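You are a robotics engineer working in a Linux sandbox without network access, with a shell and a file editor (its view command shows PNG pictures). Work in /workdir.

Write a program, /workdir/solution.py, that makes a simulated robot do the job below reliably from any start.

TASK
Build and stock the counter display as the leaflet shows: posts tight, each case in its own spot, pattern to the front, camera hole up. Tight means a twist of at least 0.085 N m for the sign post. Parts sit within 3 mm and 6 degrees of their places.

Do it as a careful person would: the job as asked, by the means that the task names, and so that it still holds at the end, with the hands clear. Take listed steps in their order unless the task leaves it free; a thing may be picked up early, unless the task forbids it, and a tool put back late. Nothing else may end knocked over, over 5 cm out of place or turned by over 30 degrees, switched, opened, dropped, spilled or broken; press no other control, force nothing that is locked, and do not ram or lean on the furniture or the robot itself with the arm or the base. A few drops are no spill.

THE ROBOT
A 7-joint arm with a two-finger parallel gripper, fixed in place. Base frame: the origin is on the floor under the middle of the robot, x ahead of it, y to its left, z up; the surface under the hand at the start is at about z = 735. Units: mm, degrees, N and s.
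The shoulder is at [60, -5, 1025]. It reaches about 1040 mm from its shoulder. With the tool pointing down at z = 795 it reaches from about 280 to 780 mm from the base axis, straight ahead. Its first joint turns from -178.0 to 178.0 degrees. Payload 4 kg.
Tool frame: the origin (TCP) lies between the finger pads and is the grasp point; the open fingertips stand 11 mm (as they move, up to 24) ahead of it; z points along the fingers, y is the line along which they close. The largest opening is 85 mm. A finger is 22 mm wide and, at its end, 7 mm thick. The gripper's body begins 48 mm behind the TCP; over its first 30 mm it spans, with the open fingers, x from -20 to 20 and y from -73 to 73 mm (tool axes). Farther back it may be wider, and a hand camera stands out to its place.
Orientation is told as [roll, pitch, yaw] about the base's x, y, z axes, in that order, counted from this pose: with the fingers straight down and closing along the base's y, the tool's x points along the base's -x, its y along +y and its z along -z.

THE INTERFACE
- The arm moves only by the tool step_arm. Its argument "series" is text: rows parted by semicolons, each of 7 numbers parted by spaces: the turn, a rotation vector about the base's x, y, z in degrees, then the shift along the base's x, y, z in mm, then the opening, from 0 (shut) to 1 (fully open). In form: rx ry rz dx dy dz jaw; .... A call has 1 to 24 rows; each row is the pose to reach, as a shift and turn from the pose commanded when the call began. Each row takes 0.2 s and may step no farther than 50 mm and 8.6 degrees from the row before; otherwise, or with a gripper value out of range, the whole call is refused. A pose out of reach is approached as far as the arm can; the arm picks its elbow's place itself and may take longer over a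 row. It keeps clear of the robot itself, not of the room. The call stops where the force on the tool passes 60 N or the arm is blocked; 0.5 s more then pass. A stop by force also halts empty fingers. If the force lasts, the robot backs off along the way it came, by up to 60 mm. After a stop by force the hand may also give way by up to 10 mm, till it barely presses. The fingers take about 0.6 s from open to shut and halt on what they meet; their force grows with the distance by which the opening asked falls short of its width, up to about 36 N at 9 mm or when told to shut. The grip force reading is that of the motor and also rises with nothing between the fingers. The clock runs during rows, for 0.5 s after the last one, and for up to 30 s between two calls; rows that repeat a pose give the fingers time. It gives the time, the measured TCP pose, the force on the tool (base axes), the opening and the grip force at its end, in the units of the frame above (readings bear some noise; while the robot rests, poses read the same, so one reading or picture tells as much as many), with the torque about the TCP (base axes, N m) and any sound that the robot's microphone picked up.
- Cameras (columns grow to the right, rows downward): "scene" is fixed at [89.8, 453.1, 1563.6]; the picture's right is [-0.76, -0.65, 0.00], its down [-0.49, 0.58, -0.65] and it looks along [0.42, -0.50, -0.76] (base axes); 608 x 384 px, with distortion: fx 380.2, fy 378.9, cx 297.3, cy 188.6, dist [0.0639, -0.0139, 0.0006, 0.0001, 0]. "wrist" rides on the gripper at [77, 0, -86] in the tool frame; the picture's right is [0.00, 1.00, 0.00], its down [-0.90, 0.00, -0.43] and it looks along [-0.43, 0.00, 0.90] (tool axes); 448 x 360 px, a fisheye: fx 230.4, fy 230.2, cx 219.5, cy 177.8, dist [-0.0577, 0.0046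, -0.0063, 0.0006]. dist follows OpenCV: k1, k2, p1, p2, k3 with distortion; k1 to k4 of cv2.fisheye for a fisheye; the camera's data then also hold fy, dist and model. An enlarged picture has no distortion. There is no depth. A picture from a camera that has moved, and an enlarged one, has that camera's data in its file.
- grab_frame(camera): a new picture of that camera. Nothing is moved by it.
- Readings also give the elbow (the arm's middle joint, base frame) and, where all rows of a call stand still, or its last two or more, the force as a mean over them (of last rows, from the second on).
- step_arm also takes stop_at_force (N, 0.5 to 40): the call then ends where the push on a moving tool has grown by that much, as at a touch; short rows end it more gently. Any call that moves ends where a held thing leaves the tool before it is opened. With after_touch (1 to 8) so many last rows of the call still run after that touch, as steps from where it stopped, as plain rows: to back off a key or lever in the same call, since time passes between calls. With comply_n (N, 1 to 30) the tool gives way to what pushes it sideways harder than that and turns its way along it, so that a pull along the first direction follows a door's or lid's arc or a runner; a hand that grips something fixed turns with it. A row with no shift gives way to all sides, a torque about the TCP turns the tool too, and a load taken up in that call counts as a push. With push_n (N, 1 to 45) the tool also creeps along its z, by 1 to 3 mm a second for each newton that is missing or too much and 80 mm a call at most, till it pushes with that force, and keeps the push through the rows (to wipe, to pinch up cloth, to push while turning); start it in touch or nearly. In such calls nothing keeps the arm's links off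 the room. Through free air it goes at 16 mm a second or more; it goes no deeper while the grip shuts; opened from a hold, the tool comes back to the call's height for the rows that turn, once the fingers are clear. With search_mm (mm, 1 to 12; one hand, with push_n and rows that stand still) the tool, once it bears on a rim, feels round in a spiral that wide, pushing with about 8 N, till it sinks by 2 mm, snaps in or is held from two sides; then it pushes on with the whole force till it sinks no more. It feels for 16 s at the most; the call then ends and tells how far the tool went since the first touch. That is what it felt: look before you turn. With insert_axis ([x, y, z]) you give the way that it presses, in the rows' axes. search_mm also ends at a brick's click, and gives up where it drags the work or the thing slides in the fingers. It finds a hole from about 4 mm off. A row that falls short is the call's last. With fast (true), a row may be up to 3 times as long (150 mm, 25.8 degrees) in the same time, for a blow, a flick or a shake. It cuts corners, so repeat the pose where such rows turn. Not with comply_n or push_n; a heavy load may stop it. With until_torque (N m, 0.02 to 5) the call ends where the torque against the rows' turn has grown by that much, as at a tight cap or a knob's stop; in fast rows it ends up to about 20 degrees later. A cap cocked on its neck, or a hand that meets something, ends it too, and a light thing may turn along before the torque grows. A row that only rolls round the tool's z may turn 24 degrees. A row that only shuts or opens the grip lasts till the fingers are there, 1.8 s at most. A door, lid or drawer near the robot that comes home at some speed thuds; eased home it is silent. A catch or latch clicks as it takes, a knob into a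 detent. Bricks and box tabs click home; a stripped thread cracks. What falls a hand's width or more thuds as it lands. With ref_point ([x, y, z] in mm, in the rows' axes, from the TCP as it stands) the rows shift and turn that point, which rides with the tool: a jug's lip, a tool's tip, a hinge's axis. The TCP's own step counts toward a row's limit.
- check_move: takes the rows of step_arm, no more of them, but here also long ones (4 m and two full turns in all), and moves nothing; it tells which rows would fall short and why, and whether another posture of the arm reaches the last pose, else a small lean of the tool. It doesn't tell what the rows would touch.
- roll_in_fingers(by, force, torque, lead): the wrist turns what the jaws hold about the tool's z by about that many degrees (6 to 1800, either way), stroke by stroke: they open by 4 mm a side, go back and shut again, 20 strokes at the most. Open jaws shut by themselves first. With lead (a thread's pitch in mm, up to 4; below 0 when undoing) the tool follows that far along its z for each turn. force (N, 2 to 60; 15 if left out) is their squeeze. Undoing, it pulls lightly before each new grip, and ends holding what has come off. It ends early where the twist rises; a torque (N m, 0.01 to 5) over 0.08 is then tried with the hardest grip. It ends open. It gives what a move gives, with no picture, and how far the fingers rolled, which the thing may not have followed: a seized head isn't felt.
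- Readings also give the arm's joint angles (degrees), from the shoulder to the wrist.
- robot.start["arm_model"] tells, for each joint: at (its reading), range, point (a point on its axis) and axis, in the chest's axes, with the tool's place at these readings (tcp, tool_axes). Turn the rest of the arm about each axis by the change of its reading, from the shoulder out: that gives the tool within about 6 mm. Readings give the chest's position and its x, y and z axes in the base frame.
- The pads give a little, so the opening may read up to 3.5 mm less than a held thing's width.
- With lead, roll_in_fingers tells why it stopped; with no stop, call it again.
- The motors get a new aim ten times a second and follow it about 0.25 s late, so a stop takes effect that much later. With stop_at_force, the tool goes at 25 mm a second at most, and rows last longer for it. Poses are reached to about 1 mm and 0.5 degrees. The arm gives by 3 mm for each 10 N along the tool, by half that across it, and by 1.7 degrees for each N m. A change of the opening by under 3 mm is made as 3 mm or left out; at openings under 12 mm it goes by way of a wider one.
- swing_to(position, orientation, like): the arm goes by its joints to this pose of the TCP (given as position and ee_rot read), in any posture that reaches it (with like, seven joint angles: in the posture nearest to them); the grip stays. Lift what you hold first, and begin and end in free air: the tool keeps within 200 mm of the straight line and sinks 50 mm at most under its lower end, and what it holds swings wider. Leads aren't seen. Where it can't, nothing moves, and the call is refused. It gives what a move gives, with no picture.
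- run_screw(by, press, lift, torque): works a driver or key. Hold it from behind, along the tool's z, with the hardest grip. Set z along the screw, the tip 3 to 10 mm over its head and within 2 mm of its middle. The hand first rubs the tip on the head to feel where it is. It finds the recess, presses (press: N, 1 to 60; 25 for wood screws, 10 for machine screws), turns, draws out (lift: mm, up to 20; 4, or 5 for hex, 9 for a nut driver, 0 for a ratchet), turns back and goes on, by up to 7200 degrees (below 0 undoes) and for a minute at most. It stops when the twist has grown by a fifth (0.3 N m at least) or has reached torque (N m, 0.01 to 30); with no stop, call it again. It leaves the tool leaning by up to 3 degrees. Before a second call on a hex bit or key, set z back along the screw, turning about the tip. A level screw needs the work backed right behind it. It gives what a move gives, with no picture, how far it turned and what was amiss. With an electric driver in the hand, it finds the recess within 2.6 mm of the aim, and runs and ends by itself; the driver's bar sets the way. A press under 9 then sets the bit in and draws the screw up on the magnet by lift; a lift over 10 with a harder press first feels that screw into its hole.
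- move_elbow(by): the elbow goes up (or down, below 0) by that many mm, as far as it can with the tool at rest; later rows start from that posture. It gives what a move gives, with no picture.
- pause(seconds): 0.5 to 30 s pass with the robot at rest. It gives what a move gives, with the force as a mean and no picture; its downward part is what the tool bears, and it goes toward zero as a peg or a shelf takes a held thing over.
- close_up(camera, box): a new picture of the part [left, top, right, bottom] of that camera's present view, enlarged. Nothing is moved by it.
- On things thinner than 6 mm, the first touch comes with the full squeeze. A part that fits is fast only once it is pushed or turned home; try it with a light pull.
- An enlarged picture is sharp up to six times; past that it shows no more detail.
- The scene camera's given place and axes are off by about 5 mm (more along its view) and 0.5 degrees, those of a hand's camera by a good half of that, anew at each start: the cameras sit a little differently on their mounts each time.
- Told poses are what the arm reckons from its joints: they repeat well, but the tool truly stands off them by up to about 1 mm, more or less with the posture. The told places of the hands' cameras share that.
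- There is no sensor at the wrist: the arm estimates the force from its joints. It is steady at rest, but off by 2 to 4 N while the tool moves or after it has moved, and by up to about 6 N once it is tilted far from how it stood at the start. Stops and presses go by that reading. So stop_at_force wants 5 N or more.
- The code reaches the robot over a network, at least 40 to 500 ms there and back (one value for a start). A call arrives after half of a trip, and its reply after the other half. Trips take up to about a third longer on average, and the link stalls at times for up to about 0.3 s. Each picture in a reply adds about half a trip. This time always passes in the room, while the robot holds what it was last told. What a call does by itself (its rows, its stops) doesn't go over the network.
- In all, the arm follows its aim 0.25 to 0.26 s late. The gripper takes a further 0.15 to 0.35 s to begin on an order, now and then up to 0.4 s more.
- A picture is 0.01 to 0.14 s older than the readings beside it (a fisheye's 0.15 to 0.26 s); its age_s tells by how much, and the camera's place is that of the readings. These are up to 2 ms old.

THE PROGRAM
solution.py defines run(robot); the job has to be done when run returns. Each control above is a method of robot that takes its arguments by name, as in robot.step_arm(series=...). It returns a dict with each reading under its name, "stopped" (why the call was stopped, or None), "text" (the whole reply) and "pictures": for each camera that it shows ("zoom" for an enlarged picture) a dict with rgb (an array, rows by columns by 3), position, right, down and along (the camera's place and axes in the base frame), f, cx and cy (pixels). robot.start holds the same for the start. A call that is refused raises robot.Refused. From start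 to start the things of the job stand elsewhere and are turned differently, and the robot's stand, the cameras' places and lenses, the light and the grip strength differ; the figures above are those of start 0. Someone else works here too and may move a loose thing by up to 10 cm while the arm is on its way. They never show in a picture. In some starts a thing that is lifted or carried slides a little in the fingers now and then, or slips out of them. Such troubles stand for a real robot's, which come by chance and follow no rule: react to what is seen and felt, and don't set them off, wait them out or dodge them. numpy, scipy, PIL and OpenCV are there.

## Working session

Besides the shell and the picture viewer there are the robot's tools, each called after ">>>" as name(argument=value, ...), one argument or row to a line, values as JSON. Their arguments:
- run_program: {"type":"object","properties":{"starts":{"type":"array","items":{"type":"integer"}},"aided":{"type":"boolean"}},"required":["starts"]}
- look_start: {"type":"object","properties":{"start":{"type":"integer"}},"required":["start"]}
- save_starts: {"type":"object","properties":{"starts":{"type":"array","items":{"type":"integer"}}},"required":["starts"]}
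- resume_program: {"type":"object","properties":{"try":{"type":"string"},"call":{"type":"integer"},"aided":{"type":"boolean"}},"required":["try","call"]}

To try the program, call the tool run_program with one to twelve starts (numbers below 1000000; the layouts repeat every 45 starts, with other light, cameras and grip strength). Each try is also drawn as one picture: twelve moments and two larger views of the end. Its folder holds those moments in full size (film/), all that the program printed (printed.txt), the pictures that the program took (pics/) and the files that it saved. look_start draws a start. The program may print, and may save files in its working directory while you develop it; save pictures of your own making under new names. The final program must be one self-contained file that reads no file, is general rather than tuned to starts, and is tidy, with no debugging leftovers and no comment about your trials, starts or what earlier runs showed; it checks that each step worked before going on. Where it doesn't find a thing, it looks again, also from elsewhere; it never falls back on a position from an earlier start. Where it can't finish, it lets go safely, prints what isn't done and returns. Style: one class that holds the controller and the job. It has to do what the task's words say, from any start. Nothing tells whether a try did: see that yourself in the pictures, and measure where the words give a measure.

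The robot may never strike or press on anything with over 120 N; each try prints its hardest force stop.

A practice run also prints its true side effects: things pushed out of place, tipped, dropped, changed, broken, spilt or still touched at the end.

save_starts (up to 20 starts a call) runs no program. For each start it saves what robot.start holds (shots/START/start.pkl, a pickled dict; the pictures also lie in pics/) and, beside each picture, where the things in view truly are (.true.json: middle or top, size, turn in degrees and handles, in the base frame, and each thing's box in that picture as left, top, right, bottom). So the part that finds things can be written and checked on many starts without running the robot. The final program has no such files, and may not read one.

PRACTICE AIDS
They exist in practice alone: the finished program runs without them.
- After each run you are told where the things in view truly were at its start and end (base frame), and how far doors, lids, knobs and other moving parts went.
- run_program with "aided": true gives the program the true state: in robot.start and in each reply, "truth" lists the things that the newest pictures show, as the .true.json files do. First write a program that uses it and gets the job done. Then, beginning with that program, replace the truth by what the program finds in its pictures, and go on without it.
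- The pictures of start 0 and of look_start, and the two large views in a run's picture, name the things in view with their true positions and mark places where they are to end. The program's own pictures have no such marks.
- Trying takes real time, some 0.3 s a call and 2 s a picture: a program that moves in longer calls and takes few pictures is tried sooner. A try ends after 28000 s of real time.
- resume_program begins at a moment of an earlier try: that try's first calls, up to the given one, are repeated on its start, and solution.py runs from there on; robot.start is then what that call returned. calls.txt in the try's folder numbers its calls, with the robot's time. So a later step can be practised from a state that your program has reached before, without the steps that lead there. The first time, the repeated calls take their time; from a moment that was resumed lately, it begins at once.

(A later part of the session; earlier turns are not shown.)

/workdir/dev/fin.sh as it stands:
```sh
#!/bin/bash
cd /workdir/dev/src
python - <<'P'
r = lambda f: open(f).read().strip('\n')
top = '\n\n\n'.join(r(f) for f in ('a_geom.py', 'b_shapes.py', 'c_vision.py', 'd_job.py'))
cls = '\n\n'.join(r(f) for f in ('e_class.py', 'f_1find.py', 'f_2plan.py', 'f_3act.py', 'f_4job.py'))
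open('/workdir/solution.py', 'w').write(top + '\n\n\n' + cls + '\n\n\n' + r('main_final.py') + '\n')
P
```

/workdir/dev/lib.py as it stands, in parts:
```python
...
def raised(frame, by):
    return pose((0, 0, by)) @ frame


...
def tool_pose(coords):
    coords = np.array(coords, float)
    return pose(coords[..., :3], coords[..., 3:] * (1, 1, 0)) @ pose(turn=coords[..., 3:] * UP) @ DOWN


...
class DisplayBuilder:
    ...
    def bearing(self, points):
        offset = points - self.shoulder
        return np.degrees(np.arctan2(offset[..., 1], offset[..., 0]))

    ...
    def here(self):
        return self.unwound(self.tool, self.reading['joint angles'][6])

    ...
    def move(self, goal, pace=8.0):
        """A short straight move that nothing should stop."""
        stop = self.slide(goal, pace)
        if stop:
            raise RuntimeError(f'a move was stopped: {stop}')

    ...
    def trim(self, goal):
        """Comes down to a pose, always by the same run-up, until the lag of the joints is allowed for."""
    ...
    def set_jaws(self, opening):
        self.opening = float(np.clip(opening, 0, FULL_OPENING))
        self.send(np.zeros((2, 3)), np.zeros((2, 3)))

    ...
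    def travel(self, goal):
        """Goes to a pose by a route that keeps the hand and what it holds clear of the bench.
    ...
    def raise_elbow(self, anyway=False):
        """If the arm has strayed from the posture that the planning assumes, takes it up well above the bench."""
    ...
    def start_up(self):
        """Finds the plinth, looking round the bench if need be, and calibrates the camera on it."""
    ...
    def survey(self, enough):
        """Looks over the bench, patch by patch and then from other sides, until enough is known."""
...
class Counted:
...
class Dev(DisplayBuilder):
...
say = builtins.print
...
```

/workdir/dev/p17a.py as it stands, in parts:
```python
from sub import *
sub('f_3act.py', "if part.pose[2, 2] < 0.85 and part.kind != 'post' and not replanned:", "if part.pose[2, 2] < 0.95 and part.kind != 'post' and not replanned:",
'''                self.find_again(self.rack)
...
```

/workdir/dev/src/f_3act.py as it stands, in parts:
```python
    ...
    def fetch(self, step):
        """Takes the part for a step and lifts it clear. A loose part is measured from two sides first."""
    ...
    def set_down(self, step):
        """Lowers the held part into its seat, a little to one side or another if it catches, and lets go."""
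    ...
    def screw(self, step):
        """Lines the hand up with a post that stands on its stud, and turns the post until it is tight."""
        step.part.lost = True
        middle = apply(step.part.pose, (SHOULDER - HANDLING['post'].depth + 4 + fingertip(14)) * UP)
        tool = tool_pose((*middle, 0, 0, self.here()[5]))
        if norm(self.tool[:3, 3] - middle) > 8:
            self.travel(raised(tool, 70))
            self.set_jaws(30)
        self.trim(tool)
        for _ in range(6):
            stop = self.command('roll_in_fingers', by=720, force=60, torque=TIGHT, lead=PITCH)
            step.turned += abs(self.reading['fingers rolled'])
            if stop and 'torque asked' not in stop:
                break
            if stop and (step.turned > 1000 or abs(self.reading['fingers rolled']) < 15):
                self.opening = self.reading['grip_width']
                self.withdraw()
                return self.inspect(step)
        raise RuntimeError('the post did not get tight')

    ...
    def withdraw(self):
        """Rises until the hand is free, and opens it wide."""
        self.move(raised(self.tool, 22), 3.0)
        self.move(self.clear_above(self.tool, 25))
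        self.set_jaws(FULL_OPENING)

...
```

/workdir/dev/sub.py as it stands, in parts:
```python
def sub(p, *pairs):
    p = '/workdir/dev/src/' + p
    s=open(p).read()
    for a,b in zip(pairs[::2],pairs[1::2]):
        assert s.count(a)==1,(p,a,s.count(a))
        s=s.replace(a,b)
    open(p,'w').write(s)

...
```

View /workdir/tmp/m.png

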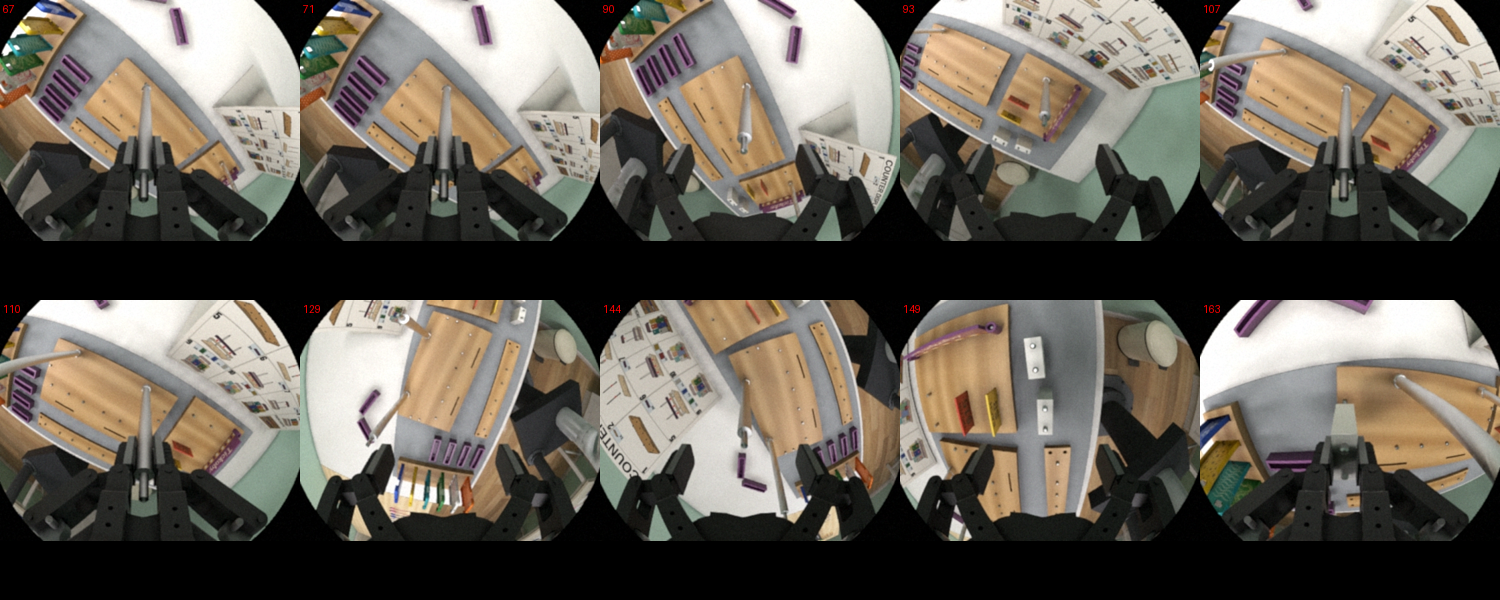

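```bash
cd /workdir/dev; python - <<'E'
from sub import *
sub('f_3act.py', '''        tool = tool_pose((*middle, 0, 0, self.here()[5]))
        if norm(self.tool[:3, 3] - middle) > 8:
            self.travel(raised(tool, 70))
            self.set_jaws(30)
        self.trim(tool)
''', '''        near = norm(self.tool[:3, 3] - middle) < 8
        tool = tool_pose((*middle, 0, 0, self.here()[5] if near else self.bearing(middle) + 180))
        if not near:
            self.set_jaws(40)
            self.travel(raised(tool, 8))
        self.trim(tool)
''')
E
cat > src/main_x.py <<'E'


def run(robot):
    b = Dev(Counted(robot, 0)); b.draw = False
    b.start_up(); b.survey(b.complete)
    for k, step in enumerate(b.steps[:2]):
        try:
            b.fetch(step); b.set_down(step)
            if k == 0:
                b.withdraw(); b.raise_elbow(anyway=True)
            else:
                b.move(raised(b.tool, -12), 3.0)
            n = b.robot.n
            b.screw(step); step.done = True
            say('post', k, 'turned', round(step.turned), 'calls', b.robot.n - n)
        except RuntimeError as e:
            say('post', k, e); break
E
./mk.sh main_x.py
```

```text
(no output)
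```

>>> run_program(
  starts=[117,72,24,6,0,18],
  aided=true,
)

```text
start 117: the program ran to its end; ended at 505 s after 116 calls; force stops 0; side effects: none; picture: runs/069_start117/film.png
truly, at the start (base frame, mm): display plinth middle [509.0, 375.0, 756.0], turned -45.0 degrees; white riser middle [540.0, 83.0, 774.0], turned 77.0 degrees; white riser middle [623.0, 60.0, 774.0], turned 86.0 degrees; display shelf middle [400.0, 265.0, 749.0], turned -45.0 degrees; header sign middle [767.0, 131.0, 782.0], turned 45.0 degrees; yellow price card middle [633.0, 159.0, 770.0], turned -45.0 degrees; red offer card middle [668.0, 194.0, 770.0], turned -45.0 degrees; purple case holder middle [197.0, 412.0, 754.0], turned 167.0 degrees; teal wave phone case middle [228.0, 624.0, 822.0], turned -45.0 degrees; purple case holder middle [255.0, 460.0, 754.0], turned -45.0 degrees; orange dotted phone case middle [122.0, 518.0, 822.0], turned -45.0 degrees; purple case holder middle [290.0, 495.0, 754.0], turned -45.0 degrees; yellow star phone case middle [264.0, 660.0, 822.0], turned -45.0 degrees; purple case holder middle [325.0, 530.0, 754.0], turned -45.0 degrees; white heart phone case middle [158.0, 553.0, 822.0], turned -45.0 degrees; purple case holder middle [361.0, 566.0, 754.0], turned -45.0 degrees
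truly, at the end (base frame, mm): display plinth middle [510.0, 376.0, 756.0], turned -45.0 degrees; white riser middle [540.0, 83.0, 774.0], turned 77.0 degrees; white riser middle [623.0, 60.0, 774.0], turned 86.0 degrees; display shelf middle [400.0, 265.0, 749.0], turned -45.0 degrees; header sign middle [767.0, 131.0, 782.0], turned 45.0 degrees; yellow price card middle [633.0, 159.0, 770.0], turned -45.0 degrees; red offer card middle [668.0, 194.0, 770.0], turned -45.0 degrees; purple case holder middle [197.0, 412.0, 754.0], turned 167.0 degrees; teal wave phone case middle [228.0, 624.0, 822.0], turned -45.0 degrees; purple case holder middle [255.0, 460.0, 754.0], turned -45.0 degrees; orange dotted phone case middle [122.0, 518.0, 822.0], turned -45.0 degrees; purple case holder middle [290.0, 495.0, 754.0], turned -45.0 degrees; yellow star phone case middle [264.0, 660.0, 822.0], turned -45.0 degrees; purple case holder middle [325.0, 530.0, 754.0], turned -45.0 degrees; white heart phone case middle [158.0, 553.0, 822.0], turned -45.0 degrees; purple case holder middle [361.0, 566.0, 754.0], turned -45.0 degrees
post 0 turned 1421 calls 14
post 1 turned 1421 calls 12

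start 72: the program ran to its end; ended at 561 s after 135 calls; force stops 0; side effects: none; picture: runs/069_start72/film.png
truly, at the start (base frame, mm): display plinth middle [509.0, 375.0, 756.0], turned -45.0 degrees; white riser middle [540.0, 83.0, 774.0], turned 77.0 degrees; white riser middle [623.0, 60.0, 774.0], turned 86.0 degrees; display shelf middle [400.0, 265.0, 749.0], turned -45.0 degrees; header sign middle [767.0, 131.0, 782.0], turned 45.0 degrees; yellow price card middle [633.0, 159.0, 770.0], turned -45.0 degrees; red offer card middle [668.0, 194.0, 770.0], turned -45.0 degrees; purple case holder middle [197.0, 412.0, 754.0], turned 167.0 degrees; teal wave phone case middle [228.0, 624.0, 822.0], turned -45.0 degrees; purple case holder middle [255.0, 460.0, 754.0], turned -45.0 degrees; orange dotted phone case middle [122.0, 518.0, 822.0], turned -45.0 degrees; purple case holder middle [290.0, 495.0, 754.0], turned -45.0 degrees; yellow star phone case middle [264.0, 660.0, 822.0], turned -45.0 degrees; purple case holder middle [325.0, 530.0, 754.0], turned -45.0 degrees; white heart phone case middle [158.0, 553.0, 822.0], turned -45.0 degrees; purple case holder middle [361.0, 566.0, 754.0], turned -45.0 degrees
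truly, at the end (base frame, mm): display plinth middle [509.0, 376.0, 756.0], turned -45.0 degrees; white riser middle [540.0, 83.0, 774.0], turned 77.0 degrees; white riser middle [623.0, 60.0, 774.0], turned 86.0 degrees; display shelf middle [400.0, 265.0, 749.0], turned -45.0 degrees; header sign middle [767.0, 131.0, 782.0], turned 45.0 degrees; yellow price card middle [633.0, 159.0, 770.0], turned -45.0 degrees; red offer card middle [668.0, 194.0, 770.0], turned -45.0 degrees; purple case holder middle [197.0, 412.0, 754.0], turned 167.0 degrees; teal wave phone case middle [228.0, 624.0, 822.0], turned -45.0 degrees; purple case holder middle [255.0, 460.0, 754.0], turned -45.0 degrees; orange dotted phone case middle [122.0, 518.0, 822.0], turned -45.0 degrees; purple case holder middle [290.0, 495.0, 754.0], turned -45.0 degrees; yellow star phone case middle [264.0, 660.0, 822.0], turned -45.0 degrees; purple case holder middle [325.0, 530.0, 754.0], turned -45.0 degrees; white heart phone case middle [158.0, 553.0, 822.0], turned -45.0 degrees; purple case holder middle [361.0, 566.0, 754.0], turned -45.0 degrees
post 0 turned 1421 calls 12
post 1 turned 1421 calls 12

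start 24: the program ran to its end; ended at 480 s after 110 calls; force stops 0; side effects: none; picture: runs/069_start24/film.png
truly, at the start (base frame, mm): display plinth middle [504.0, 316.0, 756.0], turned -44.0 degrees; white riser middle [549.0, -18.0, 774.0], turned 45.0 degrees; white riser middle [604.0, -52.0, 774.0], turned -94.0 degrees; display shelf middle [396.0, 205.0, 749.0], turned -44.0 degrees; header sign middle [765.0, 74.0, 782.0], turned 46.0 degrees; yellow price card middle [630.0, 101.0, 770.0], turned -44.0 degrees; red offer card middle [665.0, 137.0, 770.0], turned -44.0 degrees; purple case holder middle [214.0, 363.0, 754.0], turned -44.0 degrees; teal wave phone case middle [221.0, 563.0, 822.0], turned -44.0 degrees; purple case holder middle [249.0, 398.0, 754.0], turned -44.0 degrees; orange dotted phone case middle [116.0, 456.0, 822.0], turned -44.0 degrees; purple case holder middle [284.0, 434.0, 754.0], turned -44.0 degrees; yellow star phone case middle [256.0, 598.0, 822.0], turned -44.0 degrees; purple case holder middle [319.0, 470.0, 754.0], turned -44.0 degrees; white heart phone case middle [151.0, 491.0, 822.0], turned -44.0 degrees; purple case holder middle [577.0, 442.0, 752.0], turned 99.0 degrees
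truly, at the end (base frame, mm): display plinth middle [505.0, 317.0, 756.0], turned -45.0 degrees; white riser middle [549.0, -18.0, 774.0], turned 45.0 degrees; white riser middle [604.0, -52.0, 774.0], turned -94.0 degrees; display shelf middle [396.0, 205.0, 749.0], turned -44.0 degrees; header sign middle [765.0, 74.0, 782.0], turned 46.0 degrees; yellow price card middle [630.0, 101.0, 770.0], turned -44.0 degrees; red offer card middle [665.0, 137.0, 770.0], turned -44.0 degrees; purple case holder middle [214.0, 363.0, 754.0], turned -44.0 degrees; teal wave phone case middle [221.0, 563.0, 822.0], turned -44.0 degrees; purple case holder middle [249.0, 398.0, 754.0], turned -44.0 degrees; orange dotted phone case middle [116.0, 456.0, 822.0], turned -44.0 degrees; purple case holder middle [284.0, 434.0, 754.0], turned -44.0 degrees; yellow star phone case middle [256.0, 598.0, 822.0], turned -44.0 degrees; purple case holder middle [319.0, 470.0, 754.0], turned -44.0 degrees; white heart phone case middle [151.0, 491.0, 822.0], turned -44.0 degrees; purple case holder middle [577.0, 442.0, 752.0], turned 99.0 degrees
post 0 turned 1431 calls 15
post 1 turned 1430 calls 13

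start 6: the program ran to its end; ended at 528 s after 113 calls; force stops 0; side effects: none; picture: runs/069_start6/film.png
truly, at the start (base frame, mm): display plinth middle [471.0, 358.0, 756.0], turned -45.0 degrees; white riser middle [614.0, -3.0, 774.0], turned 142.0 degrees; white riser middle [543.0, 57.0, 774.0], turned -10.0 degrees; display shelf middle [362.0, 248.0, 749.0], turned -45.0 degrees; header sign middle [730.0, 115.0, 782.0], turned 45.0 degrees; yellow price card middle [595.0, 142.0, 770.0], turned -45.0 degrees; red offer card middle [631.0, 178.0, 770.0], turned -45.0 degrees; purple case holder middle [181.0, 406.0, 754.0], turned -45.0 degrees; teal wave phone case middle [189.0, 606.0, 822.0], turned -45.0 degrees; purple case holder middle [216.0, 441.0, 754.0], turned -45.0 degrees; orange dotted phone case middle [83.0, 499.0, 822.0], turned -45.0 degrees; purple case holder middle [251.0, 477.0, 754.0], turned -45.0 degrees; yellow star phone case middle [224.0, 641.0, 822.0], turned -45.0 degrees; purple case holder middle [286.0, 512.0, 754.0], turned -45.0 degrees; white heart phone case middle [118.0, 535.0, 822.0], turned -45.0 degrees; purple case holder middle [584.0, 460.0, 752.0], turned -140.0 degrees
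truly, at the end (base frame, mm): display plinth middle [471.0, 359.0, 756.0], turned -44.0 degrees; white riser middle [614.0, -3.0, 774.0], turned 142.0 degrees; white riser middle [543.0, 57.0, 774.0], turned -10.0 degrees; display shelf middle [362.0, 248.0, 749.0], turned -45.0 degrees; header sign middle [730.0, 115.0, 782.0], turned 45.0 degrees; yellow price card middle [595.0, 142.0, 770.0], turned -45.0 degrees; red offer card middle [631.0, 178.0, 770.0], turned -45.0 degrees; purple case holder middle [181.0, 406.0, 754.0], turned -45.0 degrees; teal wave phone case middle [189.0, 606.0, 822.0], turned -45.0 degrees; purple case holder middle [216.0, 441.0, 754.0], turned -45.0 degrees; orange dotted phone case middle [83.0, 499.0, 822.0], turned -45.0 degrees; purple case holder middle [251.0, 477.0, 754.0], turned -45.0 degrees; yellow star phone case middle [224.0, 641.0, 822.0], turned -45.0 degrees; purple case holder middle [286.0, 512.0, 754.0], turned -45.0 degrees; white heart phone case middle [118.0, 535.0, 822.0], turned -45.0 degrees; purple case holder middle [584.0, 460.0, 752.0], turned -140.0 degrees
post 0 turned 1430 calls 13
post 1 turned 1430 calls 15

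start 0: the program ran to its end; ended at 494 s after 113 calls; force stops 0; side effects: none; picture: runs/069_start0/film.png
truly, at the start (base frame, mm): display plinth middle [475.0, -95.0, 756.0], turned -90.0 degrees; white riser middle [285.0, -403.0, 774.0], turned -167.0 degrees; white riser middle [270.0, -295.0, 774.0], turned -40.0 degrees; display shelf middle [320.0, -95.0, 749.0], turned -90.0 degrees; header sign middle [485.0, -450.0, 782.0], turned 0.0 degrees; yellow price card middle [410.0, -335.0, 770.0], turned -90.0 degrees; red offer card middle [460.0, -335.0, 770.0], turned -90.0 degrees; purple case holder middle [305.0, 145.0, 754.0], turned -90.0 degrees; teal wave phone case middle [453.0, 280.0, 822.0], turned -90.0 degrees; purple case holder middle [355.0, 145.0, 754.0], turned -90.0 degrees; orange dotted phone case middle [303.0, 280.0, 822.0], turned -90.0 degrees; purple case holder middle [405.0, 145.0, 754.0], turned -90.0 degrees; yellow star phone case middle [503.0, 280.0, 822.0], turned -90.0 degrees; purple case holder middle [466.0, 127.0, 754.0], turned 95.0 degrees; white heart phone case middle [353.0, 280.0, 822.0], turned -90.0 degrees; purple case holder middle [707.0, -73.0, 748.0], turned 80.0 degrees
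truly, at the end (base frame, mm): display plinth middle [477.0, -95.0, 756.0], turned -90.0 degrees; white riser middle [285.0, -403.0, 774.0], turned -167.0 degrees; white riser middle [270.0, -295.0, 774.0], turned -40.0 degrees; display shelf middle [320.0, -95.0, 749.0], turned -90.0 degrees; header sign middle [485.0, -450.0, 782.0], turned 0.0 degrees; yellow price card middle [410.0, -335.0, 770.0], turned -90.0 degrees; red offer card middle [460.0, -335.0, 770.0], turned -90.0 degrees; purple case holder middle [305.0, 145.0, 754.0], turned -90.0 degrees; teal wave phone case middle [453.0, 280.0, 822.0], turned -90.0 degrees; purple case holder middle [355.0, 145.0, 754.0], turned -90.0 degrees; orange dotted phone case middle [303.0, 280.0, 822.0], turned -90.0 degrees; purple case holder middle [405.0, 145.0, 754.0], turned -90.0 degrees; yellow star phone case middle [503.0, 280.0, 822.0], turned -90.0 degrees; purple case holder middle [466.0, 127.0, 754.0], turned 95.0 degrees; white heart phone case middle [353.0, 280.0, 822.0], turned -90.0 degrees; purple case holder middle [707.0, -73.0, 748.0], turned 80.0 degrees
post 0 turned 1403 calls 11
post 1 turned 1404 calls 12

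start 18: the program ran to its end; ended at 510 s after 120 calls; force stops 0; side effects: none; picture: runs/069_start18/film.png
truly, at the start (base frame, mm): display plinth middle [441.0, 383.0, 756.0], turned -45.0 degrees; white riser middle [467.0, 76.0, 774.0], turned -47.0 degrees; white riser middle [549.0, 68.0, 774.0], turned -25.0 degrees; display shelf middle [332.0, 273.0, 749.0], turned -45.0 degrees; header sign middle [700.0, 139.0, 782.0], turned 45.0 degrees; yellow price card middle [565.0, 167.0, 770.0], turned -45.0 degrees; red offer card middle [601.0, 203.0, 770.0], turned -45.0 degrees; purple case holder middle [151.0, 432.0, 754.0], turned -45.0 degrees; teal wave phone case middle [160.0, 632.0, 822.0], turned -45.0 degrees; purple case holder middle [186.0, 467.0, 754.0], turned -45.0 degrees; orange dotted phone case middle [54.0, 525.0, 822.0], turned -45.0 degrees; purple case holder middle [222.0, 502.0, 754.0], turned -45.0 degrees; yellow star phone case middle [195.0, 667.0, 822.0], turned -45.0 degrees; purple case holder middle [270.0, 561.0, 754.0], turned 69.0 degrees; white heart phone case middle [89.0, 561.0, 822.0], turned -45.0 degrees; purple case holder middle [569.0, 546.0, 748.0], turned -123.0 degrees
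truly, at the end (base frame, mm): display plinth middle [442.0, 384.0, 756.0], turned -44.0 degrees; white riser middle [467.0, 76.0, 774.0], turned -47.0 degrees; white riser middle [549.0, 68.0, 774.0], turned -25.0 degrees; display shelf middle [332.0, 273.0, 749.0], turned -45.0 degrees; header sign middle [700.0, 139.0, 782.0], turned 45.0 degrees; yellow price card middle [565.0, 167.0, 770.0], turned -45.0 degrees; red offer card middle [601.0, 203.0, 770.0], turned -45.0 degrees; purple case holder middle [151.0, 432.0, 754.0], turned -45.0 degrees; teal wave phone case middle [160.0, 632.0, 822.0], turned -45.0 degrees; purple case holder middle [186.0, 467.0, 754.0], turned -45.0 degrees; orange dotted phone case middle [54.0, 525.0, 822.0], turned -45.0 degrees; purple case holder middle [222.0, 502.0, 754.0], turned -45.0 degrees; yellow star phone case middle [195.0, 667.0, 822.0], turned -45.0 degrees; purple case holder middle [270.0, 561.0, 754.0], turned 69.0 degrees; white heart phone case middle [89.0, 561.0, 822.0], turned -45.0 degrees; purple case holder middle [569.0, 546.0, 748.0], turned -123.0 degrees
post 0 turned 1430 calls 15
post 1 turned 1430 calls 12
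```

```bash
cd /workdir/dev; rm -rf src_bak17; cp -r src src_bak17; ./fin.sh; cp ../solution.py solution_v070.py; cd ..; awk 'length > 120' solution.py | wc -l; grep -n -i -E "start [0-9]|trial|debug|earlier run|truth|open\(|pickle|imwrite|TODO" solution.py; sed -n 1,22p solution.py; grep -c "^class " solution.py
```

```text
0
"""Builds and stocks the counter display in the order of its leaflet.

The wrist camera is calibrated on the plinth. Every part is found by its colour and outline and is
measured by laying a model of its edges on close-ups: before it is taken, in the hand just above
its seat, and after it is let go. Grips and routes are chosen against a box model of the bench.
Lengths are in mm and angles in degrees. A part's x runs along its length, its y to its back.
"""
from contextlib import suppress
from functools import partial
from itertools import product
from types import SimpleNamespace

import cv2
import numpy as np
from numpy.linalg import inv, norm
from scipy.optimize import least_squares, linear_sum_assignment
from scipy.sparse.csgraph import dijkstra
from scipy.spatial import ConvexHull
from scipy.spatial.transform import Rotation

DOWN = np.diag([-1.0, 1.0, -1.0, 1.0])
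UP = np.array([0.0, 0.0, 1.0])
1
```

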